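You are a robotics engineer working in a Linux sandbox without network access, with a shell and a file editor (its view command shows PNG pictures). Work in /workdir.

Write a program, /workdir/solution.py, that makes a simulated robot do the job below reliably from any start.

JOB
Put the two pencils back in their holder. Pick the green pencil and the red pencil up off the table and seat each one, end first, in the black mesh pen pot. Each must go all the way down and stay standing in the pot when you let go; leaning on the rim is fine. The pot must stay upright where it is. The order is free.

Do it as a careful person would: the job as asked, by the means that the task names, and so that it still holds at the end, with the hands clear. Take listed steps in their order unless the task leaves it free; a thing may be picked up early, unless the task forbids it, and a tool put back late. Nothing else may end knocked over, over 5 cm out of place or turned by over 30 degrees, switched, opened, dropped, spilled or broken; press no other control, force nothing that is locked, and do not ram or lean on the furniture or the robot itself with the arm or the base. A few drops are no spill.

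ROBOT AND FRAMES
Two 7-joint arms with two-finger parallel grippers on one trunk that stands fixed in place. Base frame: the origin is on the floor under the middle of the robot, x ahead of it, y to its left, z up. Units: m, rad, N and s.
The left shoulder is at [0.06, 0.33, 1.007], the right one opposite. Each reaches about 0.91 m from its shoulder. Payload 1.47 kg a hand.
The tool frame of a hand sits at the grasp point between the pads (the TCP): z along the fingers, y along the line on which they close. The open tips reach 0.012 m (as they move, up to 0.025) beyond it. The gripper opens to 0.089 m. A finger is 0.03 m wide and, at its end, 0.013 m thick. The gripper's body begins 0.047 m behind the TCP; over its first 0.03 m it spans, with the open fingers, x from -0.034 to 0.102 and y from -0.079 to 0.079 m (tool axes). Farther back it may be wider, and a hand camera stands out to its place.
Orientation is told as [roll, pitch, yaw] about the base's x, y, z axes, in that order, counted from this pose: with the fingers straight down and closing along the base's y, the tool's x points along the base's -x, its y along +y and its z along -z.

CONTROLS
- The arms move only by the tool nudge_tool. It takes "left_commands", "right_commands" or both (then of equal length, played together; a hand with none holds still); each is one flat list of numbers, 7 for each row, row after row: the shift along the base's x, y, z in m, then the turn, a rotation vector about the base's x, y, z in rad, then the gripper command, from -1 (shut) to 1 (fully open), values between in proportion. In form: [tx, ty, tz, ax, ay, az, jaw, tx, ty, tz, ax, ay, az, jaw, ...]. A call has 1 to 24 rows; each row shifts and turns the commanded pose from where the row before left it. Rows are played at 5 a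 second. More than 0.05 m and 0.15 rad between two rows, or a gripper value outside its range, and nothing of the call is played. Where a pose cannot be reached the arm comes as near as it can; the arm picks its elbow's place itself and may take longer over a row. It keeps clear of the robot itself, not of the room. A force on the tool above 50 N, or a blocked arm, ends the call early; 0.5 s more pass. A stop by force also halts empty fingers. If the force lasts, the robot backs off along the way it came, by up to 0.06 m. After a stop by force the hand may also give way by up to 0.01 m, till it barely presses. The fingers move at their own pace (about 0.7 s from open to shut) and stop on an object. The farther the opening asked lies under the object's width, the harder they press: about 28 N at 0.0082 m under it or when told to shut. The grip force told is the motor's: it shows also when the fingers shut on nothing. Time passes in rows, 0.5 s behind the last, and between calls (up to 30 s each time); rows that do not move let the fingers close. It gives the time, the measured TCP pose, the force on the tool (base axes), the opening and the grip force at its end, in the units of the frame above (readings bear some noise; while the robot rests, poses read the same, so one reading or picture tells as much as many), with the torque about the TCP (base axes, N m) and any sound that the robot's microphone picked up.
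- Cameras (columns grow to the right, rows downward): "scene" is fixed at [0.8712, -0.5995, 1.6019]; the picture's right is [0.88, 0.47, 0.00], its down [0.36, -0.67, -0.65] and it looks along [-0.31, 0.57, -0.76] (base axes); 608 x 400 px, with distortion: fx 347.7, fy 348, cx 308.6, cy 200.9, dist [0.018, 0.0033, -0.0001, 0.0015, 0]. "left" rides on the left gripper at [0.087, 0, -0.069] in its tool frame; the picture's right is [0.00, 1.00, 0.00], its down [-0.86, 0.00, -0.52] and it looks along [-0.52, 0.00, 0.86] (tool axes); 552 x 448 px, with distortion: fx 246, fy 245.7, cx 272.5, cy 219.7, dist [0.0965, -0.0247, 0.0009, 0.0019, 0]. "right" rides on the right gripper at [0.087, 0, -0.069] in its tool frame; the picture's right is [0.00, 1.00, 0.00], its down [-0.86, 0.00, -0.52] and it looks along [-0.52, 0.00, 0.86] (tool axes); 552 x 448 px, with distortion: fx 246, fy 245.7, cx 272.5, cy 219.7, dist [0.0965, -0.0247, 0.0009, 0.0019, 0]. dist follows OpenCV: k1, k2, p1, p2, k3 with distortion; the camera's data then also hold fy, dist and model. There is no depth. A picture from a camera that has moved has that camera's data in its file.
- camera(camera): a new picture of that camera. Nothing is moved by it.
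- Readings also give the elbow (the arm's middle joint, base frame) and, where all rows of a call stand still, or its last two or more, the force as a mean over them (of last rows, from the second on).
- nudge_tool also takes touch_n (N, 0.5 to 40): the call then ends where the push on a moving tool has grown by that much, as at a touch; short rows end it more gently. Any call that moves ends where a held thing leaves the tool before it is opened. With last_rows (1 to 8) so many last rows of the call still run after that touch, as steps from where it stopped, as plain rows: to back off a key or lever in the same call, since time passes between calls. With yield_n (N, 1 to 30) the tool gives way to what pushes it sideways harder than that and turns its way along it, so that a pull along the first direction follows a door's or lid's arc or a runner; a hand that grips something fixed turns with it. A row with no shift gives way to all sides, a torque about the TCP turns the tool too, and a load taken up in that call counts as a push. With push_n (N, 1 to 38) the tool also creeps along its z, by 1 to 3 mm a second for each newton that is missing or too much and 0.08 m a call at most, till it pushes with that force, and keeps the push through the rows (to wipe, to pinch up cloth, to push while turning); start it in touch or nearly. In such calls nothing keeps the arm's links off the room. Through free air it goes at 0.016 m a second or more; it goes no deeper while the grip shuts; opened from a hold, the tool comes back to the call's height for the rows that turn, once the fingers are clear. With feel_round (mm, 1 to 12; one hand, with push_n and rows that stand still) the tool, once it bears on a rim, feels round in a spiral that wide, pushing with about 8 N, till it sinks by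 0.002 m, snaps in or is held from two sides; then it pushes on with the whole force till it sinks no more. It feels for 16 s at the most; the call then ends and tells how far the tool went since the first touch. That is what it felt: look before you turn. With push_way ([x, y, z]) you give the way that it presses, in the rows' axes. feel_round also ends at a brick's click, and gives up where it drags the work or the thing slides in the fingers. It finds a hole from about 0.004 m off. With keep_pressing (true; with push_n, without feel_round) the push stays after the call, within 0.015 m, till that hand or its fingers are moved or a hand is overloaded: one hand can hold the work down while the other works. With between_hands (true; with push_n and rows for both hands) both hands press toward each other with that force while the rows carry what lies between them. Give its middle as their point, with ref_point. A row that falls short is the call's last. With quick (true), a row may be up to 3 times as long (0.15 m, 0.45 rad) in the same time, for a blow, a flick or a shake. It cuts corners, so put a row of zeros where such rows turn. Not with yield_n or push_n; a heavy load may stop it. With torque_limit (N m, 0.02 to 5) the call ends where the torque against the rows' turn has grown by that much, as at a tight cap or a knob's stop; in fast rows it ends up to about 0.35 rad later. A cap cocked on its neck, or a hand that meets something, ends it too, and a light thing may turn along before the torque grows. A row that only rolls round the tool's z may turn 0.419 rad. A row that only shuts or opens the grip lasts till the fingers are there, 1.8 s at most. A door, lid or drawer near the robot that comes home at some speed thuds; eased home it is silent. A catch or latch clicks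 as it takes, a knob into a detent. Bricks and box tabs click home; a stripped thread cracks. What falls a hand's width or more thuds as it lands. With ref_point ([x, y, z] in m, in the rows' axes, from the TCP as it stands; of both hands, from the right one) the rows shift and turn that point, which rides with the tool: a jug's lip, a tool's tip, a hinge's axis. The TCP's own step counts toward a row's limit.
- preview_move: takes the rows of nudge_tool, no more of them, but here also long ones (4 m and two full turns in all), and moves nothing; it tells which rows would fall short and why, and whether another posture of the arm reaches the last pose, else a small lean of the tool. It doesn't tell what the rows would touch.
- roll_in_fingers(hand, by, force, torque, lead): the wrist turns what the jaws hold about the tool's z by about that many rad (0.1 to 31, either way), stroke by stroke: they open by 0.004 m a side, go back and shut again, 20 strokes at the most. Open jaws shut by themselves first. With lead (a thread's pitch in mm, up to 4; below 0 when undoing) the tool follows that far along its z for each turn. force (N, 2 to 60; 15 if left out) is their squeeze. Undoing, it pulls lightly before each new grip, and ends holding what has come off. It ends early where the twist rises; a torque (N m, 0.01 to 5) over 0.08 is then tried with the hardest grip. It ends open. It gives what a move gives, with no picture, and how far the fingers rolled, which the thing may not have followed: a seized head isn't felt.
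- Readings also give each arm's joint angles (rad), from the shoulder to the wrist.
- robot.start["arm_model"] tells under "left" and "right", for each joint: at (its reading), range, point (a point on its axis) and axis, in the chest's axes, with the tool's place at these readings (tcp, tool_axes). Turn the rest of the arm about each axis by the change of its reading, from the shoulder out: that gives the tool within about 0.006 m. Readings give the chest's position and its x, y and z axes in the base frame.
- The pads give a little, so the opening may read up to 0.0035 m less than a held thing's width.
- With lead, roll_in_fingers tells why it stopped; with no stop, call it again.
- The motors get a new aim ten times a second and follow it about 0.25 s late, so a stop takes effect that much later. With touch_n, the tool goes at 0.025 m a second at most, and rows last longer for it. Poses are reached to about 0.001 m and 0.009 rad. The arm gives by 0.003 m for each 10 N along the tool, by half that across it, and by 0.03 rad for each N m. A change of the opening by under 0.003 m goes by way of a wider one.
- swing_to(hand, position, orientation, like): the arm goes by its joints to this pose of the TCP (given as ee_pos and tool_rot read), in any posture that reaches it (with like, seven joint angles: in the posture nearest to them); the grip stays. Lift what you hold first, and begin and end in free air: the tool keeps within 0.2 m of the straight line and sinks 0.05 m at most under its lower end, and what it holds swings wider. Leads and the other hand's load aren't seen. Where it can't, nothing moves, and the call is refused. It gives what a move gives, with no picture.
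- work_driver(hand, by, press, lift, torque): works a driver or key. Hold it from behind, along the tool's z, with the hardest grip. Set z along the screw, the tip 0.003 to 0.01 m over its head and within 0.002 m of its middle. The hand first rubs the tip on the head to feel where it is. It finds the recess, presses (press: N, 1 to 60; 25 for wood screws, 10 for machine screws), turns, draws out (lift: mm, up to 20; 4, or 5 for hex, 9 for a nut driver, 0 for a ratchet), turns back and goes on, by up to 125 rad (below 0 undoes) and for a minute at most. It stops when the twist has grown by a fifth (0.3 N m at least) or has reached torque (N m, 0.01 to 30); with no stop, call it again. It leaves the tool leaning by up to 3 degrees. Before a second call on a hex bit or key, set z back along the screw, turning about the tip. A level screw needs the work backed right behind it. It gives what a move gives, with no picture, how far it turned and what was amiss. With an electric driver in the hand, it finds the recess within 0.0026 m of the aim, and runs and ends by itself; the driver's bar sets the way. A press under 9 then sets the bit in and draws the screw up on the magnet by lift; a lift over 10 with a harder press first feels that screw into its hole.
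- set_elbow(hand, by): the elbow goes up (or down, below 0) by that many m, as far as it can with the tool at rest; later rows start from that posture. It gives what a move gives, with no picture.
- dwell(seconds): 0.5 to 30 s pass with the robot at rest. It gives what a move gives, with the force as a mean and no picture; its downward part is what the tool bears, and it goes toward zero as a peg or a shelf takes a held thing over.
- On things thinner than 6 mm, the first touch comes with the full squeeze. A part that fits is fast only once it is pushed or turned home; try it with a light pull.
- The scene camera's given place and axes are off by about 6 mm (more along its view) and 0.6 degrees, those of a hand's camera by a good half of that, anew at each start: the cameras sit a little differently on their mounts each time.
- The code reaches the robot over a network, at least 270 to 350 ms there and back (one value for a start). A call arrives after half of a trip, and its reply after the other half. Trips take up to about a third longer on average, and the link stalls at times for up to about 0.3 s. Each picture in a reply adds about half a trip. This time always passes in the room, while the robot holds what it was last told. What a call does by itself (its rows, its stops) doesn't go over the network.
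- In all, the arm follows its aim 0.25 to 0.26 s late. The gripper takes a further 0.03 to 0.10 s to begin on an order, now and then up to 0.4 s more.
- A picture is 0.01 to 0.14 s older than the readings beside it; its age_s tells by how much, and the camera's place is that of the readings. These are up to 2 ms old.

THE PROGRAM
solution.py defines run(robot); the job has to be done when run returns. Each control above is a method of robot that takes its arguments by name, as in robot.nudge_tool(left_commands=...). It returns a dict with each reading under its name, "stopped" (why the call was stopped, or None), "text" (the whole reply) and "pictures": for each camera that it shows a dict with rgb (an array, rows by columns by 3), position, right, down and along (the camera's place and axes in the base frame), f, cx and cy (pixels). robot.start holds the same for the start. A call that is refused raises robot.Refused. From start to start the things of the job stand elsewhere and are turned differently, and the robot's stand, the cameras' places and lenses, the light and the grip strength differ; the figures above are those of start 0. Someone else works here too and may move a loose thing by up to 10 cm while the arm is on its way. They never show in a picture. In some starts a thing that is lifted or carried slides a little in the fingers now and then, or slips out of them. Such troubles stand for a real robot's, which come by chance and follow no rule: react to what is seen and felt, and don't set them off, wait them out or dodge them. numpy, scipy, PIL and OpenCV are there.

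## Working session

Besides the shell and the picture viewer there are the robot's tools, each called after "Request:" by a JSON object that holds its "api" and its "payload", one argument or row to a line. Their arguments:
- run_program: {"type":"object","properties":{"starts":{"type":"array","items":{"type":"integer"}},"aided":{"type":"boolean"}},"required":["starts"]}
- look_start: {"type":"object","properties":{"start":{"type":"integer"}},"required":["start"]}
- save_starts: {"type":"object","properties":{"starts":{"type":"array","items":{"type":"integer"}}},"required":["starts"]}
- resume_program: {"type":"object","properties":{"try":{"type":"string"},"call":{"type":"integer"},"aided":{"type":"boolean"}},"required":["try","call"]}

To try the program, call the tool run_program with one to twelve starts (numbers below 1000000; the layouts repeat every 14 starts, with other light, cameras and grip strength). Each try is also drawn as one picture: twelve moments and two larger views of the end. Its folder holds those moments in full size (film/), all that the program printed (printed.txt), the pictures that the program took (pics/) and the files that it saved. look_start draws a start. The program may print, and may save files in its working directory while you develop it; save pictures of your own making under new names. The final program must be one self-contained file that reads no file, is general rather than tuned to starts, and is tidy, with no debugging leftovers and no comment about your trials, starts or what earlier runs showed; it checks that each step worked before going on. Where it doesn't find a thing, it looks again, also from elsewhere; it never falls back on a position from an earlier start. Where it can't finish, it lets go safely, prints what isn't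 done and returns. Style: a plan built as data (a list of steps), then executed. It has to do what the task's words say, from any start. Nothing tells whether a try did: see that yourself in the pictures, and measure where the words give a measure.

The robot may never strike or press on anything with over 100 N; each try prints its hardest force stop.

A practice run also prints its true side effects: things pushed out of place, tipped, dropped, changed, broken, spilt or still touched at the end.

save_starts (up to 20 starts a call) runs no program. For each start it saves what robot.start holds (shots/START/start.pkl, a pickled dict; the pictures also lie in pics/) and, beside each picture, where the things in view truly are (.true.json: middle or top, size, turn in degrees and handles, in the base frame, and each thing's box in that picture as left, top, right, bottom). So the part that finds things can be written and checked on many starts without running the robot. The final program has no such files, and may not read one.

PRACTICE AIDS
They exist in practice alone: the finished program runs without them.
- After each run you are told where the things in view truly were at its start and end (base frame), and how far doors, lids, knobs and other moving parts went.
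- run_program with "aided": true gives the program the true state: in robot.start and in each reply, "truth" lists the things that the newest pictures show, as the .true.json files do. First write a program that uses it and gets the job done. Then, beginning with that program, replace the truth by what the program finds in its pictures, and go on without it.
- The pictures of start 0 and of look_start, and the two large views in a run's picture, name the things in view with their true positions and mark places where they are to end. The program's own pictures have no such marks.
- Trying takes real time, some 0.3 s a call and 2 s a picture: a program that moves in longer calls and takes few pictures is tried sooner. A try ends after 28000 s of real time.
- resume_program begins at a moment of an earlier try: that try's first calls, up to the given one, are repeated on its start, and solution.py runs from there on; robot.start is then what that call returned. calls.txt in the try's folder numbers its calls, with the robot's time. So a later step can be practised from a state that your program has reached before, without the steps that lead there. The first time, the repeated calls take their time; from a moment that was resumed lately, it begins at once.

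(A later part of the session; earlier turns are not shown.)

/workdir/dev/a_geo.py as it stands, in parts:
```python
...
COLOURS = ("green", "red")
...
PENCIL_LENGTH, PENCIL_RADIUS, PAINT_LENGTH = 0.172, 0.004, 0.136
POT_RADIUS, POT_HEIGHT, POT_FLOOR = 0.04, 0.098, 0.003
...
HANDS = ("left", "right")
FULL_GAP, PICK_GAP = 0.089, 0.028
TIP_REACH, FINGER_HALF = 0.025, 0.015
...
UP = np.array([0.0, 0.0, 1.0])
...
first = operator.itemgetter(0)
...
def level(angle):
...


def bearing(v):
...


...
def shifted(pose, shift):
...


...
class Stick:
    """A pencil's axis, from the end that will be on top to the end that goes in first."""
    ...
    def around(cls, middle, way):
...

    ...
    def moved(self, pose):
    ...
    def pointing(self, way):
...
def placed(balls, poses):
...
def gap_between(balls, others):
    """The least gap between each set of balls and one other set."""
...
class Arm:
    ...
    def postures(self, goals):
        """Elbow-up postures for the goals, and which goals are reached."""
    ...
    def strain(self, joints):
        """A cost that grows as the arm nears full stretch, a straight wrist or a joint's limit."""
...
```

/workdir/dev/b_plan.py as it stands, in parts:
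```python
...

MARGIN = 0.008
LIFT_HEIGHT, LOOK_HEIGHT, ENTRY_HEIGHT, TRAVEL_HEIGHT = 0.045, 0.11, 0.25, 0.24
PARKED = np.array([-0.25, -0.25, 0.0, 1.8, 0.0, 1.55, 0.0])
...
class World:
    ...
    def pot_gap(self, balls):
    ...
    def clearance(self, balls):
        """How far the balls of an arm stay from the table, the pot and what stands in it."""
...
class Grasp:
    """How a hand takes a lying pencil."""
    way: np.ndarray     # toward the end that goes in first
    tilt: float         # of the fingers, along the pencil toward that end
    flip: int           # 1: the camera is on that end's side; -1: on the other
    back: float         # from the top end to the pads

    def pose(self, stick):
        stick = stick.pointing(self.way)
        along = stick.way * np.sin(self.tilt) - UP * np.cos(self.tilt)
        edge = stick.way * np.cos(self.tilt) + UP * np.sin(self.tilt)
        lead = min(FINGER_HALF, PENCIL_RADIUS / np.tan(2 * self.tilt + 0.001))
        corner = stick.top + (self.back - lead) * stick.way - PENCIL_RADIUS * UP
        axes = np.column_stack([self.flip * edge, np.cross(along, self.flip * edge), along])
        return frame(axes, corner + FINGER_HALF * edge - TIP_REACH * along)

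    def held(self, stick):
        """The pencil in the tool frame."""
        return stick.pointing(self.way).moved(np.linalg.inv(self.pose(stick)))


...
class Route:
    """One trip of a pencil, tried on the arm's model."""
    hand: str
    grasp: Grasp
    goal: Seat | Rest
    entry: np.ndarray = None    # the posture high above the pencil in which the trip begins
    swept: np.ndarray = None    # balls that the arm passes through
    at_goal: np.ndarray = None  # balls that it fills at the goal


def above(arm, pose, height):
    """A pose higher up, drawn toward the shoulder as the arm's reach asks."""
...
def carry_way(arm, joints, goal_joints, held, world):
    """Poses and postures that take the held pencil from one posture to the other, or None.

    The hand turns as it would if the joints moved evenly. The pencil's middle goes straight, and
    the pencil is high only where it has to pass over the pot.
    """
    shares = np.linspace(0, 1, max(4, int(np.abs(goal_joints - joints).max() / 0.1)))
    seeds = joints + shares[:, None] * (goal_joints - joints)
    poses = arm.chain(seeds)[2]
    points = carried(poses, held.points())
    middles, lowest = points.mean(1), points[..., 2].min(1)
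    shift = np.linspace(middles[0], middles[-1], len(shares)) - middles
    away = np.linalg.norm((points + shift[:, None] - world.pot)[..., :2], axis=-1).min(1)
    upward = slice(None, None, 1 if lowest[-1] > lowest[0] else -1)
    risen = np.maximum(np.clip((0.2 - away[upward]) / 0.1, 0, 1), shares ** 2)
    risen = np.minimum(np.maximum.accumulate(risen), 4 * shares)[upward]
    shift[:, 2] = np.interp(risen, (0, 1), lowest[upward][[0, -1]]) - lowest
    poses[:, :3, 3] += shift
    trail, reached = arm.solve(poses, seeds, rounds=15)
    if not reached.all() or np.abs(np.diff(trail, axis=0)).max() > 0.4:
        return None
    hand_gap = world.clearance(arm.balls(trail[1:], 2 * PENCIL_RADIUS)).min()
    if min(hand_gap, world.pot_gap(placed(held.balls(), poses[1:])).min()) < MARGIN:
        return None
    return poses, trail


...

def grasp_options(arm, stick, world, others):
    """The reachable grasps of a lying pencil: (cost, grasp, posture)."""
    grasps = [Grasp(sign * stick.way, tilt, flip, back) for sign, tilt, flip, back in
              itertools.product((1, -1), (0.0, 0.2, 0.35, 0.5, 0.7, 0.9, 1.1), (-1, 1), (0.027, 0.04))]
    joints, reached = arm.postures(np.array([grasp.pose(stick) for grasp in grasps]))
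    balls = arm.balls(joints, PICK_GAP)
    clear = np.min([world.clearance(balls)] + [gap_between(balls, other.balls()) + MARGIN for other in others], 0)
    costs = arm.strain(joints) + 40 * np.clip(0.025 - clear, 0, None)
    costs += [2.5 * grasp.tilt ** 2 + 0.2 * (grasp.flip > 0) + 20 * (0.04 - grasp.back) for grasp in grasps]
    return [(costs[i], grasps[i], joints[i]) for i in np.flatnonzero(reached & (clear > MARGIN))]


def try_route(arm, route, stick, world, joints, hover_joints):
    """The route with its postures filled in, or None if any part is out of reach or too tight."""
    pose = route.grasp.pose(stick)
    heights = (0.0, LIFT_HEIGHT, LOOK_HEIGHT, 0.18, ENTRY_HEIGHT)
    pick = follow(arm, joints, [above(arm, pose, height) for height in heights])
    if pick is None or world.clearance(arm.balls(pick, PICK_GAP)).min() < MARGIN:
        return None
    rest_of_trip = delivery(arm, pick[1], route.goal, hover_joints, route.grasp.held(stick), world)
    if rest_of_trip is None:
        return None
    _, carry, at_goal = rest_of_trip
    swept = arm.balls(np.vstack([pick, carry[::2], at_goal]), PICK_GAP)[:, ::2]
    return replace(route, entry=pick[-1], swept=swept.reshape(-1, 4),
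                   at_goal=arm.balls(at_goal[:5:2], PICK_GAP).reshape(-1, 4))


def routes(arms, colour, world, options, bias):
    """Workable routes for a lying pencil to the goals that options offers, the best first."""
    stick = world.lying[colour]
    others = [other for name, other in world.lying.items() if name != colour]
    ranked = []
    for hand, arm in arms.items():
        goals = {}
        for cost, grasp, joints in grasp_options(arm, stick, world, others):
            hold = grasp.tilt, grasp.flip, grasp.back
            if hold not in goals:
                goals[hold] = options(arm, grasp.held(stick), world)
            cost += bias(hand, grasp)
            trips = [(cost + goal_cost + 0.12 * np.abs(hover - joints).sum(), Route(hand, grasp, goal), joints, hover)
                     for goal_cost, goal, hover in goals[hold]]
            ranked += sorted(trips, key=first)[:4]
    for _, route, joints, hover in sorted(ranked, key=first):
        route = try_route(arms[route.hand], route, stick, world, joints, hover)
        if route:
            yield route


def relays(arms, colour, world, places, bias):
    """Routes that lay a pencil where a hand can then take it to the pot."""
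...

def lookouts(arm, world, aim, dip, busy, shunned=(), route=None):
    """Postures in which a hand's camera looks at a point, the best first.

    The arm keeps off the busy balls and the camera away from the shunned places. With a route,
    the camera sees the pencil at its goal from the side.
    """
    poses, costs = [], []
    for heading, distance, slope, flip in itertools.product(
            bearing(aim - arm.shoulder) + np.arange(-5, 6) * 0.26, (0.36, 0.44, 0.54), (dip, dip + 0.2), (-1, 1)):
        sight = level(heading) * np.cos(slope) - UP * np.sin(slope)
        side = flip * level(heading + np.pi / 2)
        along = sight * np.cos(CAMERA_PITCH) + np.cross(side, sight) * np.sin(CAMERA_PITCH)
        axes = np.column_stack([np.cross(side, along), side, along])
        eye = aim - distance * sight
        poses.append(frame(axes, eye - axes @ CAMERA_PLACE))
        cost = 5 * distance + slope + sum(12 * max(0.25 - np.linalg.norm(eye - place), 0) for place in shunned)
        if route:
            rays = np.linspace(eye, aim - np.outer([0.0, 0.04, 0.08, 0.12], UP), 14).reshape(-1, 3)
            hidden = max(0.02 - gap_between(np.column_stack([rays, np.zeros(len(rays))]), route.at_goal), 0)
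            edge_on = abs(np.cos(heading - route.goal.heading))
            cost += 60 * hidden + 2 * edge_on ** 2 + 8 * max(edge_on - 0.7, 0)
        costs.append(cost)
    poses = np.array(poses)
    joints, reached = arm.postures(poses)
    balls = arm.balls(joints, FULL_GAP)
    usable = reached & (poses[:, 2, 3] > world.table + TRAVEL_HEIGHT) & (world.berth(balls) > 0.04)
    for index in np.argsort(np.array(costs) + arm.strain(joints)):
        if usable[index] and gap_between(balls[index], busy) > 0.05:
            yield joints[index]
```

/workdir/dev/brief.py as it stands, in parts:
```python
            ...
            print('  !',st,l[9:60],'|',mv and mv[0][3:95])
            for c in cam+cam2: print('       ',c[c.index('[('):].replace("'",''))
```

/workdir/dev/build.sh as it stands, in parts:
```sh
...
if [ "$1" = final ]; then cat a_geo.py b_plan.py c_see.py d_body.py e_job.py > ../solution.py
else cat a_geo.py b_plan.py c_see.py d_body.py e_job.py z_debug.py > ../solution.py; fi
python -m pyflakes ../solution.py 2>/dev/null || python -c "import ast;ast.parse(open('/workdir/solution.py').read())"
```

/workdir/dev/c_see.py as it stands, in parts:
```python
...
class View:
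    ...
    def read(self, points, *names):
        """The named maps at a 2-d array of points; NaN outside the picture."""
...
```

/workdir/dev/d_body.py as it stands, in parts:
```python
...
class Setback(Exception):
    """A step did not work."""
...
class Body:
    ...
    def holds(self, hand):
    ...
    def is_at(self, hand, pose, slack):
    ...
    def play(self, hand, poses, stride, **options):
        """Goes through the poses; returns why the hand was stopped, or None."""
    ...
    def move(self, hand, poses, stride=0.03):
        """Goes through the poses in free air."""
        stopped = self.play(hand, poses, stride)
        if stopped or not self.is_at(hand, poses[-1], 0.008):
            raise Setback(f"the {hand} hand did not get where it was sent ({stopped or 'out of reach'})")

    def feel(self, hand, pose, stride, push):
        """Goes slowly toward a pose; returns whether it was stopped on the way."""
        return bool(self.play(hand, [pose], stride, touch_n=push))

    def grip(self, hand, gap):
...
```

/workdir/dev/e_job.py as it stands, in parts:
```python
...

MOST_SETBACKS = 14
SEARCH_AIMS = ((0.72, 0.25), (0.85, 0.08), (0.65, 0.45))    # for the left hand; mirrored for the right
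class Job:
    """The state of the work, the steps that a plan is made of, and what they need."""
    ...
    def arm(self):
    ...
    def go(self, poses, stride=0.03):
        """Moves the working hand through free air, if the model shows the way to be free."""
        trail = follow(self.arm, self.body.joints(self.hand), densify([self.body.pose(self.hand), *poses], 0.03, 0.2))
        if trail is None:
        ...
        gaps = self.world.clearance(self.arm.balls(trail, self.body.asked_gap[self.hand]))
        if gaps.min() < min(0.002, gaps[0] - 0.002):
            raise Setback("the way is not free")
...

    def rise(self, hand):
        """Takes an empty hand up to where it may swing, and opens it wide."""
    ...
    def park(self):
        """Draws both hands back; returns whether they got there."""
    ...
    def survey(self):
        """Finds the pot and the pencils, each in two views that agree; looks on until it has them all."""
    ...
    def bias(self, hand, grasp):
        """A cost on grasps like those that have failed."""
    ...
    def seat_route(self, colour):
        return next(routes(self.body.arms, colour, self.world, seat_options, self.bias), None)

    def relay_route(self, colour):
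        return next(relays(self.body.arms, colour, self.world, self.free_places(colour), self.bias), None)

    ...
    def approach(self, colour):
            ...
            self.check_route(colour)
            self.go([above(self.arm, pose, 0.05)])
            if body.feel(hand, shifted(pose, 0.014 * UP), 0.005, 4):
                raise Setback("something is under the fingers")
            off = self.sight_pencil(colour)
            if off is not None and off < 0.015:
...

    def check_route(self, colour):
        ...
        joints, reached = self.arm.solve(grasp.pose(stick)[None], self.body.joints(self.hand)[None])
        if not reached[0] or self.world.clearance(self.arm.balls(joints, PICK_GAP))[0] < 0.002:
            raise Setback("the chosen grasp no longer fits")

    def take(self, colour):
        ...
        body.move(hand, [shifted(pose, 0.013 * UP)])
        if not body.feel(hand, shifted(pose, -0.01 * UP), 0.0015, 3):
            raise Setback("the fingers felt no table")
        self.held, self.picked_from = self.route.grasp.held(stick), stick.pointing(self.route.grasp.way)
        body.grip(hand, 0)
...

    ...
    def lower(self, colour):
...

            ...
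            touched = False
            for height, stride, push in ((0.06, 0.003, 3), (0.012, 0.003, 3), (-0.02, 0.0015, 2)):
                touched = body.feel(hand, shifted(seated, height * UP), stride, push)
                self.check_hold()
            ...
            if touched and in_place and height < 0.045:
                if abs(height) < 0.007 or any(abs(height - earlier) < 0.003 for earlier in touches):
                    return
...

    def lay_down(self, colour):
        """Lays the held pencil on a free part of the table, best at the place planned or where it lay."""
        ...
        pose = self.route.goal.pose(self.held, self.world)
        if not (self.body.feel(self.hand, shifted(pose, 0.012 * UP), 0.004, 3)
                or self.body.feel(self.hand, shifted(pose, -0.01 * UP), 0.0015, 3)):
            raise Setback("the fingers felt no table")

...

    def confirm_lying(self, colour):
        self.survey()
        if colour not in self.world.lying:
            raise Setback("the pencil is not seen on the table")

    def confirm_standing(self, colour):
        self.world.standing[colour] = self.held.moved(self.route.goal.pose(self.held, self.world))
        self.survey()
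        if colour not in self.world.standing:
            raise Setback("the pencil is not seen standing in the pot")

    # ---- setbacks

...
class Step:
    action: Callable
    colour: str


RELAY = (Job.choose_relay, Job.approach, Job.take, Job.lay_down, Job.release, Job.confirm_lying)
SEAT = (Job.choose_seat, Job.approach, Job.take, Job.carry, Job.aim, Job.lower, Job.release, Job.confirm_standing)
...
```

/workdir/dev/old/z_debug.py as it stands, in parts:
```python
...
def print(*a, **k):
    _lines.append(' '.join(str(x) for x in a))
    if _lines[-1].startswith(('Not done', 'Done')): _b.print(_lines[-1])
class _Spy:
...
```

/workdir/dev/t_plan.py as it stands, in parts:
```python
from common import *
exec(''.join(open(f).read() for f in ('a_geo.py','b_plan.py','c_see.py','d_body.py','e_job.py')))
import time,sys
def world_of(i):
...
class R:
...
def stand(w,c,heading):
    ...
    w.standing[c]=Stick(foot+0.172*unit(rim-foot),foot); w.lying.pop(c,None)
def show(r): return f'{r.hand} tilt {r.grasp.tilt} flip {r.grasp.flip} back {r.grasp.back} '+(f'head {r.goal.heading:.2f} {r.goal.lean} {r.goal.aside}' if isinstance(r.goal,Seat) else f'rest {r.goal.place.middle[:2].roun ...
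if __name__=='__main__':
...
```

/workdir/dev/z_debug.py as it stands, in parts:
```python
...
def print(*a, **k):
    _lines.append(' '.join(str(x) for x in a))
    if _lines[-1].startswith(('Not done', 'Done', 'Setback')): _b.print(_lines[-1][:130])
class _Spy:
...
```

```bash
cd /workdir/dev; python - <<'E'
s=open('a_geo.py').read()
s=s.replace("FULL_GAP, PICK_GAP = 0.089, 0.028","FULL_GAP, PICK_GAP = 0.089, 0.03")
open('a_geo.py','w').write(s)
s=open('b_plan.py').read()
s=s.replace('''    back: float         # from the top end to the pads

    def pose(self, stick):
        stick = stick.pointing(self.way)
''','''    back: float         # from the top end to the pads
    skew: float         # of the pads against the pencil, seen from above

    def aligned(self, stick):
        """The pencil once the closing pads have turned it into line with them."""
        stick = stick.pointing(self.way)
        way = level(bearing(stick.way) + self.skew)
        top = stick.top + self.back * (stick.way - way)
        return Stick(top, top + PENCIL_LENGTH * way)

    def pose(self, stick):
        stick = self.aligned(stick)
''')
s=s.replace("return stick.pointing(self.way).moved(np.linalg.inv(self.pose(stick)))","return self.aligned(stick).moved(np.linalg.inv(self.pose(stick)))")
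old=s[s.index('def grasp_options'):s.index('def try_route')]
new='''def grasp_options(arm, stick, world, others, backs):
    """The reachable grasps of a lying pencil: (cost, grasp, posture)."""
    slants = [(tilt, 0.0) for tilt in (0.0, 0.2, 0.35)]
    slants += itertools.product((0.5, 0.7, 0.9, 1.1), (0.0, -0.33, 0.33, -0.66, 0.66))
    grasps = [Grasp(sign * stick.way, tilt, flip, back, skew) for sign, (tilt, skew), flip, back in
              itertools.product((1, -1), slants, (-1, 1), backs)]
    joints, reached = arm.postures(np.array([grasp.pose(stick) for grasp in grasps]))
    balls = arm.balls(joints, PICK_GAP)
    clear = np.min([world.clearance(balls)] + [gap_between(balls, other.balls()) + MARGIN for other in others], 0)
    turned = np.array([np.linspace(stick.pointing(grasp.way).balls(), grasp.aligned(stick).balls(), 4) for grasp in grasps])
    turns_freely = world.pot_gap(turned).min(1) > min(world.pot_gap(stick.balls()), MARGIN) - 0.003
    costs = arm.strain(joints) + 40 * np.clip(0.025 - clear, 0, None)
    costs += [2.5 * grasp.tilt ** 2 + 0.2 * (grasp.flip > 0) + 30 * max(0.04 - grasp.back, 0) + 3 * abs(grasp.skew)
              for grasp in grasps]
    return [(costs[i], grasps[i], joints[i]) for i in np.flatnonzero(reached & turns_freely & (clear > MARGIN))]


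'''
s=s.replace(old,new)
old=s[s.index('def routes'):s.index('def lookouts')]
new='''def routes(arms, colour, world, options, backs, bias):
    """Workable routes for a lying pencil to the goals that options offers, the best first."""
    stick = world.lying[colour]
    others = [other for name, other in world.lying.items() if name != colour]
    grasps = [(cost + bias(hand, grasp), hand, grasp, joints) for hand, arm in arms.items()
              for cost, grasp, joints in grasp_options(arm, stick, world, others, backs)]
    goals, waiting = {}, []
    for cost, hand, grasp, joints in sorted(grasps, key=first) + [(np.inf, None, None, None)]:
        while waiting and waiting[0][0] < cost + 1:
            _, route, *postures = waiting.pop(0)
            route = try_route(arms[route.hand], route, stick, world, *postures)
            if route:
                yield route
        if grasp:
            hold = hand, grasp.tilt, grasp.flip, grasp.back
            if hold not in goals:
                goals[hold] = options(arms[hand], grasp.held(stick), world)
            trips = [(cost + goal_cost + 0.12 * np.abs(hover - joints).sum(), Route(hand, grasp, goal), joints, hover)
                     for goal_cost, goal, hover in goals[hold]]
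            waiting = sorted(waiting + sorted(trips, key=first)[:4], key=first)


def seat_routes(arms, colour, world, bias):
    """Routes that take a pencil to the pot."""
    return routes(arms, colour, world, seat_options, (0.027, 0.04), bias)


def relay_routes(arms, colour, world, places, bias):
    """Routes that lay a pencil where a hand can then take it to the pot."""
    options = functools.partial(rest_options, places)
    for route in itertools.islice(routes(arms, colour, world, options, (0.027, 0.06, 0.1, 0.14), bias), 6):
        if any(seat_routes(arms, colour, replace(world, lying={**world.lying, colour: route.goal.place}), bias)):
            yield route


'''
s=s.replace(old,new)
s=s.replace('''    hand_gap = world.clearance(arm.balls(trail[1:], 2 * PENCIL_RADIUS)).min()
    if min(hand_gap, world.pot_gap(placed(held.balls(), poses[1:])).min()) < MARGIN:
        return None
    return poses, trail''','''    for gaps in (world.clearance(arm.balls(trail, 2 * PENCIL_RADIUS)), world.pot_gap(placed(held.balls(), poses))):
        if gaps.min() < min(MARGIN, gaps[0] - 0.001):
            return None
    return poses, trail''')
open('b_plan.py','w').write(s)
s=open('e_job.py').read()
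s=s.replace("next(routes(self.body.arms, colour, self.world, seat_options, self.bias), None)","next(seat_routes(self.body.arms, colour, self.world, self.bias), None)")
s=s.replace("next(relays(self.body.arms","next(relay_routes(self.body.arms")
s=s.replace("self.route.grasp.held(stick), stick.pointing(self.route.grasp.way)","self.route.grasp.held(stick), self.route.grasp.aligned(stick)")
open('e_job.py','w').write(s)
s=open('t_plan.py').read()
s=s.replace("back {r.grasp.back} ","back {r.grasp.back} skew {r.grasp.skew} ")
open('t_plan.py','w').write(s)
E
export OMP_NUM_THREADS=1 OPENBLAS_NUM_THREADS=1; (timeout 570 python t_mc.py move 1 80 > mc1.txt 2>&1 &) ; time timeout 570 python t_mc.py drop 2 80 > mc2.txt 2>&1; sleep 5; cat mc1.txt mc2.txt
```

```text
move {'direct': 73, 'relay': 7, 'none': 0}
12 green NONE [ 0.78 -0.04] -171 pot [0.76 0.01] gap 0.007 [] 2s
12 green NONE [0.79 0.05] 147 pot [0.76 0.01] gap 0.000 [] 1s
9 red NONE [ 0.74 -0.04] 19 pot [ 0.68 -0.02] gap 0.000 ['green'] 1s
drop {'direct': 74, 'relay': 3, 'none': 3}
real	1m35.545s
user	1m33.787s
sys	0m0.866s
```

```bash
cd /workdir/dev; cat > t_dbg.py <<'E'
from t_plan import *
for i,c,m,a,st in ((12,'green',(0.78,-0.04),-171,0),(12,'green',(0.79,0.05),147,0),(9,'red',(0.74,-0.04),19,1)):
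    job=Job(R(i)); w=job.world=world_of(i); o=COLOURS[c=='green']
    if st: stand(w,o,bearing(w.pot-job.body.arms[HANDS[o=='red']].shoulder))
    s=w.lying[c]=Stick.around(np.array([*m,.764]),level(np.radians(a))); print(i,'gap',w.pot_gap(s.balls()))
    for h,arm in job.body.arms.items():
        g=sorted(grasp_options(arm,s,w,[],(0.027,0.06,0.1,0.14)),key=first); print(h,len(g),[(round(x[0],1),x[1].tilt,x[1].flip,x[1].back,x[1].skew) for x in g[:4]])
        gs=[Grasp(sg*s.way,t,f,b,0) for sg in(1,-1) for t in (0,.35,.5,.7,.9,1.1) for f in (1,-1) for b in (.02,.027,.14,.15)]
        q,ok=arm.postures(np.array([x.pose(s) for x in gs])); cl=w.clearance(arm.balls(q,PICK_GAP))
        print('   best clear',sorted([(round(float(k),4),x.tilt,x.flip,x.back) for k,x,y in zip(cl,gs,ok) if y],reverse=True)[:4])
E
python t_dbg.py
```

```text
12 gap 0.008370806093681692
left 0 []
   best clear [(0.0078, 0.9, 1, 0.02), (0.0057, 0.7, 1, 0.02), (0.0057, 0.7, -1, 0.02), (0.0041, 0.5, 1, 0.02)]
right 0 []
   best clear [(0.0078, 0.9, 1, 0.02), (0.0057, 0.7, 1, 0.02), (0.0057, 0.7, -1, 0.02), (0.0041, 0.5, 1, 0.02)]
12 gap 0.004963350765203208
left 0 []
   best clear [(0.0132, 0.9, 1, 0.02), (0.0109, 0.7, 1, 0.02), (0.01, 0.7, -1, 0.02), (0.0092, 0.5, 1, 0.02)]
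right 0 []
   best clear []
9 gap -0.0036133819468805208
left 0 []
   best clear [(-0.0218, 0.7, -1, 0.15), (-0.0258, 0.7, 1, 0.15), (-0.0265, 1.1, 1, 0.02), (-0.0275, 0.9, 1, 0.02)]
right 0 []
   best clear [(-0.0143, 0.35, 1, 0.14), (-0.0187, 0.5, 1, 0.15), (-0.0218, 0.7, -1, 0.15), (-0.0234, 0.5, 1, 0.14)]
```

```bash
cd /workdir; grep -h "stopped in row" runs/006_*/debug.txt | grep -v Setback| grep -v "left the tool" | sed -E 's/ q \[.*\] stopped/ stopped/; s/\(.*//' | awk '{print}' | cut -c1-150 | grep -v "0\.78[0-9]*\] gap 0.02"; grep -h "heard" runs/006_*/debug.txt | sed -E 's/.*(\{.*)/\1/' | sort | uniq -c; grep -h -o "stopped in row.*" runs/006_start3/calls.txt | head -2; grep -h "find_standing" runs/006_*/debug.txt | awk '{print $3}' | sort -n | tr '\n' ' '; echo; grep -h "find_held" runs/006_*/debug.txt | awk '{print $2"/"$4}' | tr '\n' ' '; grep -h REFUSED runs/006*/debug.txt | cut -c1-200
```

```text
   [43] t=130.2 nudge_tool right rows=22 [0.7824, -0.2558, 0.9086] gap 0.0068 27.8 F [1.1, 0.5, 1.6] stopped in row 3 
   [56] t=151.2 nudge_tool right rows=22 [0.7844, -0.2705, 0.9083] gap 0.0068 28.0 F [1.2, -0.3, 2.3] stopped in row 3 
   [83] t=208.5 nudge_tool left rows=14 [0.6755, -0.077, 0.7887] gap 0.0076 27.6 F [0.8, 0.1, 0.3] stopped in row 11 
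   [120] t=290.9 nudge_tool right rows=22 [0.7917, -0.2559, 0.9002] gap 0.0075 27.3 F [-0.6, -0.3, 0.8] stopped in row 8 
   [53] t=131.6 nudge_tool right rows=22 [0.6766, -0.0505, 0.9125] gap 0.0069 27.8 F [-0.5, 0.3, 0.4] stopped in row 10 
   [88] t=213.5 nudge_tool right rows=21 [0.6607, -0.0509, 0.9017] gap 0.0068 27.7 F [0.7, -0.1, 0.8] stopped in row 6 
   [51] t=124.4 nudge_tool right rows=22 [0.681, -0.0696, 0.9177] gap 0.0072 23.0 F [-0.9, 0.9, -0.3] stopped in row 4 
   [87] t=203.9 nudge_tool left rows=22 [0.6745, -0.1076, 0.9028] gap 0.0067 22.0 F [0.2, -0.5, 0.1] stopped in row 16 
   [100] t=231.1 nudge_tool left rows=22 [0.669, -0.0739, 0.9045] gap 0.0064 23.1 F [0.6, -0.1, 0.6] stopped in row 15 
      1 {'heard': 'thud'}
0.00 0.00 0.00 0.00 0.00 0.00 0.00 0.00 0.00 0.00 0.00 0.01 0.01 0.01 0.01 0.01 0.01 0.01 0.02 0.03 0.04 0.04 0.04 0.05 0.05 0.05 0.05 0.10 0.10 0.10 0.10 0.10 0.10 0.33 0.46 0.55 0.70 0.72 0.73 0.78 0.80 0.83 0.86 0.86 
0.71/0.0010 0.64/0.0017 0.59/0.0020 0.89/0.0044 0.76/0.0016 0.63/0.0034 0.75/0.0023 0.76/0.0031 0.78/0.0042 
```

```bash
cd /workdir/dev; python - <<'E'
s=open('b_plan.py').read()
s=s.replace("MARGIN = 0.008\n","MARGIN, PICK_MARGIN = 0.008, 0.002\n")
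s=s.replace("np.flatnonzero(reached & turns_freely & (clear > MARGIN))","np.flatnonzero(reached & turns_freely & (clear > PICK_MARGIN))")
s=s.replace("costs = arm.strain(joints) + 40 * np.clip(0.025 - clear, 0, None)","costs = arm.strain(joints) + 40 * np.clip(0.025 - clear, 0, None) + 300 * np.clip(MARGIN - clear, 0, None)")
s=s.replace("world.clearance(arm.balls(pick, PICK_GAP)).min() < MARGIN","world.clearance(arm.balls(pick, PICK_GAP)).min() < PICK_MARGIN")
s=s.replace("(0.027, 0.06, 0.1, 0.14)","(0.02, 0.04, 0.086, 0.14)")
s=s.replace('''    hand: str
    grasp: Grasp
    goal''','''    colour: str
    hand: str
    grasp: Grasp
    goal''')
s=s.replace('''            trips = [(cost + goal_cost + 0.12 * np.abs(hover - joints).sum(), Route(hand, grasp, goal), joints, hover)
                     for goal_cost, goal, hover in goals[hold]]''','''            trips = [(cost + goal_cost + 0.12 * np.abs(hover - joints).sum(), Route(colour, hand, grasp, goal),
                      joints, hover) for goal_cost, goal, hover in goals[hold]]''')
open('b_plan.py','w').write(s)
s=open('e_job.py').read()
s=s.replace("MOST_SETBACKS = 14","MOST_ATTEMPTS = 30")
s=s.replace("if gaps.min() < min(0.002, gaps[0] - 0.002):","if gaps.min() < min(0, gaps[0]) - 0.003:")
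s=s.replace("PICK_GAP))[0] < 0.002:","PICK_GAP))[0] < -0.003:")
s=s.replace('''            self.go([above(self.arm, pose, 0.05)])
            if body.feel(hand, shifted(pose, 0.014 * UP), 0.005, 4):
                raise Setback("something is under the fingers")
''','''            self.go([above(self.arm, pose, LOOK_HEIGHT)])
            if body.feel(hand, [above(self.arm, pose, 0.05), shifted(pose, 0.014 * UP)], 0.005, 4):
                raise Setback("something is under the fingers")
''')
s=s.replace("body.feel(hand, shifted(pose, -0.01 * UP), 0.0015, 3)","body.feel(hand, [shifted(pose, -0.01 * UP)], 0.0015, 3)")
s=s.replace("((0.06, 0.003, 3), (0.012, 0.003, 3), (-0.02, 0.0015, 2))","((0.06, 0.003, 3), (0.018, 0.003, 3), (-0.02, 0.0015, 2))")
s=s.replace("body.feel(hand, shifted(seated, height * UP), stride, push)","body.feel(hand, [shifted(seated, height * UP)], stride, push)")
s=s.replace("if abs(height) < 0.007 or","if height < 0.016 or")
s=s.replace("self.body.feel(self.hand, shifted(pose, 0.012 * UP), 0.004, 3)","self.body.feel(self.hand, [shifted(pose, 0.012 * UP)], 0.004, 3)")
s=s.replace("self.body.feel(self.hand, shifted(pose, -0.01 * UP), 0.0015, 3)","self.body.feel(self.hand, [shifted(pose, -0.01 * UP)], 0.0015, 3)")
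s=s.replace('''    def confirm_lying(self, colour):
        self.survey()''','''    def confirm_lying(self, colour):
        self.route = None
        self.survey()''')
s=s.replace('''self.route.goal.pose(self.held, self.world))
        self.survey()''','''self.route.goal.pose(self.held, self.world))
        self.route = None
        self.survey()''')
s=s[:s.index('    # ---- setbacks')]+'''    # ---- after a setback

    def recover(self):
        """Puts down what is held and takes the working hand up and out of the way."""
        if not self.route:
            return
        body, hand = self.body, self.hand
        self.failed_grasps.append((hand, self.route.grasp))
        if body.holds(hand):
            try:
                self.put_back()
            except Setback:
                if body.holds(hand):
                    pose = body.pose(hand)
                    body.feel(hand, [shifted(pose, (self.world.table - pose[2, 3]) * UP)], 0.003, 3)
        body.grip(hand, max(PICK_GAP, body.asked_gap[hand]))
        self.rise(hand)
        self.route = None

    def put_back(self):
        """Draws the held pencil out of the pot, if it is in there, and lays it on the table."""
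        pose = self.body.pose(self.hand)
        foot = self.held.moved(pose).foot
        if np.linalg.norm((foot - self.world.pot)[:2]) < POT_RADIUS + 0.01:
            self.body.move(self.hand, [shifted(pose, max(self.world.skyline + 0.035 - foot[2], 0) * UP)], 0.015)
        self.lay_down(self.route.colour)


@dataclass
class Step:
    action: Callable
    colour: str


RELAY = (Job.choose_relay, Job.approach, Job.take, Job.lay_down, Job.release, Job.confirm_lying)
SEAT = (Job.choose_seat, Job.approach, Job.take, Job.carry, Job.aim, Job.lower, Job.release, Job.confirm_standing)


def make_plan(job):
    """The steps for the pencils that lie within reach, the one nearest to the pot first."""
    world, plan = job.world, []
    for colour in sorted(world.lying, key=lambda name: world.pot_gap(world.lying[name].balls())):
        actions = SEAT if job.seat_route(colour) else RELAY + SEAT if job.relay_route(colour) else ()
        plan += [Step(action, colour) for action in actions]
    return plan


def run(robot):
    job, idle_attempts = Job(robot), 0
    for _ in range(MOST_ATTEMPTS):
        plan = []
        try:
            job.recover()
            job.survey()
            plan = make_plan(job)
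            for step in plan:
                print(f"{step.colour} pencil: {step.action.__name__}")
                step.action(job, step.colour)
        except (Setback, robot.Refused) as trouble:
            print(f"Setback: {trouble}")
        idle_attempts = 0 if plan else idle_attempts + 1
        if len(job.world.standing) == len(COLOURS) or idle_attempts == 2:
            break
    undone = [f"the {colour} pencil is not in the pot" for colour in COLOURS if colour not in job.world.standing]
    try:
        job.recover()
        if not job.park():
            raise Setback("the way back is not free")
    except (Setback, robot.Refused) as trouble:
        undone.append(f"the hands are not drawn back ({trouble})")
    print("Not done: " + "; ".join(undone) if undone else "Done: both pencils stand in the pot.")
'''
open('e_job.py','w').write(s)
s=open('d_body.py').read()
s=s.replace('''    def feel(self, hand, pose, stride, push):
        """Goes slowly toward a pose; returns whether it was stopped on the way."""
        return bool(self.play(hand, [pose], stride, touch_n=push))''','''    def feel(self, hand, poses, stride, push):
        """Goes slowly through the poses; returns whether the hand was stopped on the way."""
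        return bool(self.play(hand, poses, stride, touch_n=push))''')
s=s.replace('''        if stopped or not self.is_at(hand, poses[-1], 0.008):
            raise Setback(f"the {hand} hand did not get where it was sent ({stopped or 'out of reach'})")''','''        if stopped or not self.is_at(hand, poses[-1], 0.008):
            raise Setback(stopped or f"the {hand} hand did not get where it was sent")''')
open('d_body.py','w').write(s)
s=open('z_debug.py').read()
s=s.replace("_lines[-1].startswith(('Not done', 'Done', 'Setback'))","_lines[-1].startswith(('Not done', 'Done'))")
open('z_debug.py','w').write(s)
s=open('brief.py').read()
s=s.replace("print(re.sub(r'np.float64|array|\\s\\s+','',l)[:170])","print(re.sub(r'np.float64|array|\\s\\s+|way=[^)]*\\), |(?<=\\.\\d\\d)\\d+|route|Grasp|=','',l)[:120])")
s=s.replace("print('       ',c[c.index('[('):].replace(\"'\",''))","print('       ',re.sub(r\"['(),]|cil|pot\",'',c[c.index('[('):]))")
open('brief.py','w').write(s)
E
./build.sh; python t_plan.py | cut -c1-110
```

```text
0 green left tilt 0.2 flip -1 back 0.04 skew 0.0 head -0.41 0.25 0.0 1.2s [ 0.59 -0.13  1.04]
0 red right tilt 0.2 flip -1 back 0.04 skew 0.0 head -0.33 0.2 0.016 1.8s [0.66 0.27 1.04]
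1 green left tilt 0.0 flip -1 back 0.04 skew 0.0 head -0.22 0.25 0.0 1.1s [ 0.68 -0.03  1.04]
1 red right tilt 0.0 flip -1 back 0.04 skew 0.0 head -0.20 0.1 -0.016 1.8s [0.69 0.4  1.04]
2 green left tilt 0.5 flip 1 back 0.04 skew 0.0 head -1.35 0.25 0.0 1.1s [ 0.47 -0.03  1.04]
2 red right tilt 0.35 flip -1 back 0.04 skew 0.0 head 1.40 0.1 -0.016 3.2s [0.47 0.06 1.04]
3 red right tilt 0.0 flip 1 back 0.04 skew 0.0 head 0.33 0.25 0.0 1.1s [ 0.71 -0.05  1.04]
3 green right tilt 0.5 flip -1 back 0.04 skew 0.33 head 0.11 0.2 -0.016 5.2s None
4 green left tilt 0.0 flip -1 back 0.04 skew 0.0 head -0.53 0.25 0.0 1.0s [ 0.52 -0.19  1.04]
4 red right tilt 0.0 flip -1 back 0.04 skew 0.0 head -0.36 0.2 0.016 2.4s [0.63 0.21 1.04]
5 green left tilt 0.35 flip -1 back 0.027 skew 0.0 head -1.43 0.25 0.0 1.2s [ 0.47 -0.08  1.04]
5 red left tilt 0.0 flip -1 back 0.04 skew 0.0 head -1.43 0.2 -0.016 3.7s [ 0.46 -0.23  1.07]
6 red right tilt 0.0 flip -1 back 0.04 skew 0.0 head 0.21 0.25 0.0 1.0s [0.72 0.03 1.04]
6 green left tilt 0.2 flip -1 back 0.04 skew 0.0 head -0.14 0.1 0.016 3.9s [ 0.7  -0.34  1.04]
7 red right tilt 0.2 flip -1 back 0.04 skew 0.0 head 0.39 0.25 0.0 1.0s [0.58 0.11 1.04]
7 green left tilt 0.5 flip -1 back 0.04 skew -0.33 head 0.30 0.2 -0.016 1.3s [ 0.65 -0.29  1.04]
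8 green left tilt 0.2 flip -1 back 0.04 skew 0.0 head -0.27 0.25 0.0 0.6s [ 0.73 -0.08  1.04]
8 red right tilt 0.0 flip -1 back 0.04 skew 0.0 head -0.09 0.2 -0.016 2.5s [0.73 0.34 1.04]
9 green left tilt 0.0 flip -1 back 0.04 skew 0.0 head -0.51 0.25 0.0 0.7s [ 0.56 -0.2   1.04]
9 red right tilt 0.0 flip -1 back 0.04 skew 0.0 head -0.41 0.2 0.016 1.8s [0.68 0.2  1.04]
10 red right tilt 0.0 flip -1 back 0.04 skew 0.0 head 0.21 0.25 0.0 0.7s [0.76 0.03 1.04]
10 green RELAY left tilt 0.2 flip 1 back 0.04 skew 0.0 rest [ 0.69 -0.06] -1.6 7.4s
10 green right tilt 0.0 flip -1 back 0.04 skew 0.0 head 0.21 0.1 0.016 8.5s [0.79 0.15 1.  ]
11 red right tilt 0.0 flip -1 back 0.04 skew 0.0 head 0.28 0.25 0.0 0.6s [0.66 0.06 1.04]
11 green right tilt 0.2 flip -1 back 0.04 skew 0.0 head 0.28 0.1 0.016 1.4s [0.63 0.26 1.04]
12 green left tilt 0.0 flip -1 back 0.04 skew 0.0 head -0.43 0.25 0.0 0.6s [ 0.69 -0.19  1.04]
12 red right tilt 0.0 flip 1 back 0.04 skew 0.0 head -0.43 0.2 0.016 2.0s [0.73 0.33 1.  ]
13 red right tilt 0.0 flip -1 back 0.04 skew 0.0 head 0.16 0.25 0.0 0.6s [ 0.67 -0.02  1.04]
13 green left tilt 0.0 flip -1 back 0.04 skew 0.0 head -0.02 0.1 0.016 1.9s [ 0.67 -0.42  1.04]
```

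Request:
{"api": "run_program", "payload": {
  "starts": [2,9,10,11,14,15,18,20],
  "aided": true
}}

```text
start 2: the program ran to its end; ended at 342 s after 147 calls; force stops 0; side effects: none; picture: runs/007_start2/film.png
truly, at the start (base frame, m): pencil middle [0.869, 0.117, 0.764], turned 16.0 degrees; pen pot middle [0.676, 0.02, 0.809], turned 20.0 degrees; pencil middle [0.827, -0.281, 0.764], turned -46.0 degrees
truly, at the end (base frame, m): pencil middle [0.672, 0.005, 0.835], turned 99.0 degrees; pen pot middle [0.676, 0.021, 0.809], turned 20.0 degrees; pencil middle [0.682, 0.036, 0.835], turned -84.0 degrees
truly, parts that move: corner rounder lever turns from 0 (shut) to 16 (open) degrees: -0 at the start, -0 to -0 on the way, -0 at the end; corner rounder punch slides from 0 (shut) to 7 (open) mm: -0 at the start, -0 to -0 on the way, -0 at the end; punch pliers handle turns from 0 (shut) to 19 (open) degrees: -0 at the start, -0 to -0 on the way, -0 at the end; closure flap turns from 0 (shut) to 178 (open) degrees: 163 at the start, 163 to 163 on the way, 163 at the end; finished flipbook cover turns from 0 (shut) to 160 (open) degrees: -0 at the start, -0 to -0 on the way, -0 at the end; finished flipbook flap turns from -8 (shut) to 150 (open) degrees: -0 at the start, -0 to -0 on the way, -0 at the end; white flipbook page turns from 0 (shut) to 125 (open) degrees: -0 at the start, -0 to -0 on the way, -0 at the end
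Done: both pencils stand in the pot.

start 9: the program ran to its end; ended at 179 s after 77 calls; force stops 0; side effects: none; picture: runs/007_start9/film.png
truly, at the start (base frame, m): pencil middle [0.605, 0.185, 0.764], turned -101.0 degrees; pen pot middle [0.68, -0.018, 0.809], turned -154.0 degrees; pencil middle [0.709, -0.446, 0.764], turned 64.0 degrees
truly, at the end (base frame, m): pencil middle [0.692, -0.029, 0.835], turned 148.0 degrees; pen pot middle [0.681, -0.018, 0.809], turned -154.0 degrees; pencil middle [0.699, -0.02, 0.836], turned 143.0 degrees
truly, parts that move: corner rounder lever turns from 0 (shut) to 16 (open) degrees: -0 at the start, -0 to -0 on the way, -0 at the end; corner rounder punch slides from 0 (shut) to 7 (open) mm: -0 at the start, -0 to -0 on the way, -0 at the end; punch pliers handle turns from 0 (shut) to 19 (open) degrees: -0 at the start, -0 to -0 on the way, -0 at the end; closure flap turns from 0 (shut) to 178 (open) degrees: 163 at the start, 163 to 163 on the way, 163 at the end
Done: both pencils stand in the pot.

start 10: the program ran to its end; ended at 456 s after 197 calls; force stops 0; side effects: none; picture: runs/007_start10/film.png
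truly, at the start (base frame, m): pencil middle [0.816, 0.239, 0.764], turned 35.0 degrees; pen pot middle [0.861, -0.162, 0.809], turned -10.0 degrees; pencil middle [0.735, -0.225, 0.764], turned -124.0 degrees
truly, at the end (base frame, m): pencil middle [0.879, -0.156, 0.837], turned -13.0 degrees; pen pot middle [0.861, -0.162, 0.809], turned -10.0 degrees; pencil middle [0.876, -0.166, 0.836], turned -8.0 degrees
truly, parts that move: corner rounder lever turns from 0 (shut) to 16 (open) degrees: -0 at the start, -0 to -0 on the way, -0 at the end; punch pliers handle turns from 0 (shut) to 19 (open) degrees: -0 at the start, -0 to -0 on the way, -0 at the end; finished flipbook cover turns from 0 (shut) to 160 (open) degrees: -0 at the start, -0 to -0 on the way, -0 at the end; finished flipbook flap turns from -8 (shut) to 150 (open) degrees: -0 at the start, -0 to -0 on the way, -0 at the end; corner rounder punch slides from 0 (shut) to 7 (open) mm: -0 at the start, -0 to -0 on the way, -0 at the end; white flipbook page turns from 0 (shut) to 125 (open) degrees: -0 at the start, -0 to -0 on the way, -0 at the end; brown flipbook page turns from 0 (shut) to 125 (open) degrees: -0 at the start, -0 to -0 on the way, -0 at the end
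Done: both pencils stand in the pot.

start 11: the program ran to its end; ended at 338 s after 152 calls; force stops 0; side effects: none; picture: runs/007_start11/film.png
truly, at the start (base frame, m): pencil middle [0.69, 0.08, 0.764], turned 154.0 degrees; pen pot middle [0.687, -0.147, 0.809], turned -6.0 degrees; pencil middle [0.571, -0.121, 0.764], turned 62.0 degrees
truly, at the end (base frame, m): pencil middle [0.703, -0.158, 0.837], turned 3.0 degrees; pen pot middle [0.687, -0.147, 0.809], turned -5.0 degrees; pencil middle [0.702, -0.148, 0.835], turned 177.0 degrees
truly, parts that move: corner rounder lever turns from 0 (shut) to 16 (open) degrees: -0 at the start, -0 to -0 on the way, -0 at the end; finished flipbook cover turns from 0 (shut) to 160 (open) degrees: -0 at the start, -0 to -0 on the way, -0 at the end; finished flipbook flap turns from -8 (shut) to 150 (open) degrees: -0 at the start, -0 to -0 on the way, -0 at the end; punch pliers handle turns from 0 (shut) to 19 (open) degrees: -0 at the start, -0 to -0 on the way, -0 at the end; corner rounder punch slides from 0 (shut) to 7 (open) mm: -0 at the start, -0 to -0 on the way, -0 at the end
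Done: both pencils stand in the pot.

start 14: the program ran to its end; ended at 485 s after 217 calls; force stops 0; side effects: none; picture: runs/007_start14/film.png
truly, at the start (base frame, m): pencil middle [0.756, 0.19, 0.764], turned -33.0 degrees; pen pot middle [0.689, 0.055, 0.809], turned 91.0 degrees; pencil middle [0.815, -0.253, 0.764], turned 40.0 degrees
truly, at the end (base frame, m): pencil middle [0.703, 0.047, 0.835], turned 156.0 degrees; pen pot middle [0.689, 0.055, 0.809], turned 91.0 degrees; pencil middle [0.705, 0.056, 0.836], turned 159.0 degrees
truly, parts that move: corner rounder lever turns from 0 (shut) to 16 (open) degrees: -0 at the start, -0 to -0 on the way, -0 at the end; corner rounder punch slides from 0 (shut) to 7 (open) mm: -0 at the start, -0 to -0 on the way, -0 at the end; punch pliers handle turns from 0 (shut) to 19 (open) degrees: -0 at the start, -0 to -0 on the way, -0 at the end; finished flipbook cover turns from 0 (shut) to 160 (open) degrees: -0 at the start, -0 to -0 on the way, -0 at the end; finished flipbook flap turns from -8 (shut) to 150 (open) degrees: -0 at the start, -0 to -0 on the way, -0 at the end; closure flap turns from 0 (shut) to 178 (open) degrees: 163 at the start, 163 to 163 on the way, 163 at the end
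Done: both pencils stand in the pot.

start 15: the program ran to its end; ended at 168 s after 73 calls; force stops 0; side effects: none; picture: runs/007_start15/film.png
truly, at the start (base frame, m): pencil middle [0.551, 0.291, 0.764], turned -99.0 degrees; pen pot middle [0.699, 0.185, 0.809], turned -32.0 degrees; pencil middle [0.659, -0.175, 0.764], turned -2.0 degrees
truly, at the end (base frame, m): pencil middle [0.714, 0.183, 0.834], turned 178.0 degrees; pen pot middle [0.699, 0.185, 0.809], turned -32.0 degrees; pencil middle [0.715, 0.194, 0.837], turned 3.0 degrees
truly, parts that move: corner rounder lever turns from 0 (shut) to 16 (open) degrees: -0 at the start, -0 to -0 on the way, -0 at the end; punch pliers handle turns from 0 (shut) to 19 (open) degrees: -0 at the start, -0 to -0 on the way, -0 at the end; finished flipbook cover turns from 0 (shut) to 160 (open) degrees: -0 at the start, -0 to -0 on the way, -0 at the end; finished flipbook flap turns from -8 (shut) to 150 (open) degrees: -0 at the start, -0 to -0 on the way, -0 at the end
Done: both pencils stand in the pot.

start 18: the program ran to its end; ended at 162 s after 72 calls; force stops 0; side effects: none; picture: runs/007_start18/film.png
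truly, at the start (base frame, m): pencil middle [0.657, 0.25, 0.764], turned 74.0 degrees; pen pot middle [0.633, -0.003, 0.809], turned 16.0 degrees; pencil middle [0.678, -0.301, 0.764], turned 87.0 degrees
truly, at the end (base frame, m): pencil middle [0.647, -0.008, 0.835], turned 163.0 degrees; pen pot middle [0.633, -0.003, 0.809], turned 16.0 degrees; pencil middle [0.651, 0.001, 0.839], turned 147.0 degrees
truly, parts that move: punch pliers handle turns from 0 (shut) to 19 (open) degrees: -0 at the start, -0 to -0 on the way, -0 at the end; closure flap turns from 0 (shut) to 178 (open) degrees: 163 at the start, 163 to 163 on the way, 163 at the end; corner rounder lever turns from 0 (shut) to 16 (open) degrees: -0 at the start, -0 to -0 on the way, -0 at the end
Done: both pencils stand in the pot.

start 20: the program ran to its end; ended at 353 s after 156 calls; force stops 0; side effects: none; picture: runs/007_start20/film.png
truly, at the start (base frame, m): pencil middle [0.798, 0.051, 0.764], turned -49.0 degrees; pen pot middle [0.815, -0.165, 0.809], turned -41.0 degrees; pencil middle [0.686, -0.3, 0.764], turned 87.0 degrees
truly, at the end (base frame, m): pencil middle [0.831, -0.168, 0.835], turned -178.0 degrees; pen pot middle [0.815, -0.165, 0.809], turned -41.0 degrees; pencil middle [0.83, -0.156, 0.836], turned 6.0 degrees
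truly, parts that move: corner rounder lever turns from 0 (shut) to 16 (open) degrees: -0 at the start, -0 to -0 on the way, -0 at the end; punch pliers handle turns from 0 (shut) to 19 (open) degrees: -0 at the start, -0 to -0 on the way, -0 at the end; finished flipbook cover turns from 0 (shut) to 160 (open) degrees: -0 at the start, -0 to -0 on the way, -0 at the end; finished flipbook flap turns from -8 (shut) to 150 (open) degrees: -0 at the start, -0 to -0 on the way, -0 at the end; corner rounder punch slides from 0 (shut) to 7 (open) mm: -0 at the start, -0 to -0 on the way, -0 at the end
Done: both pencils stand in the pot.
```

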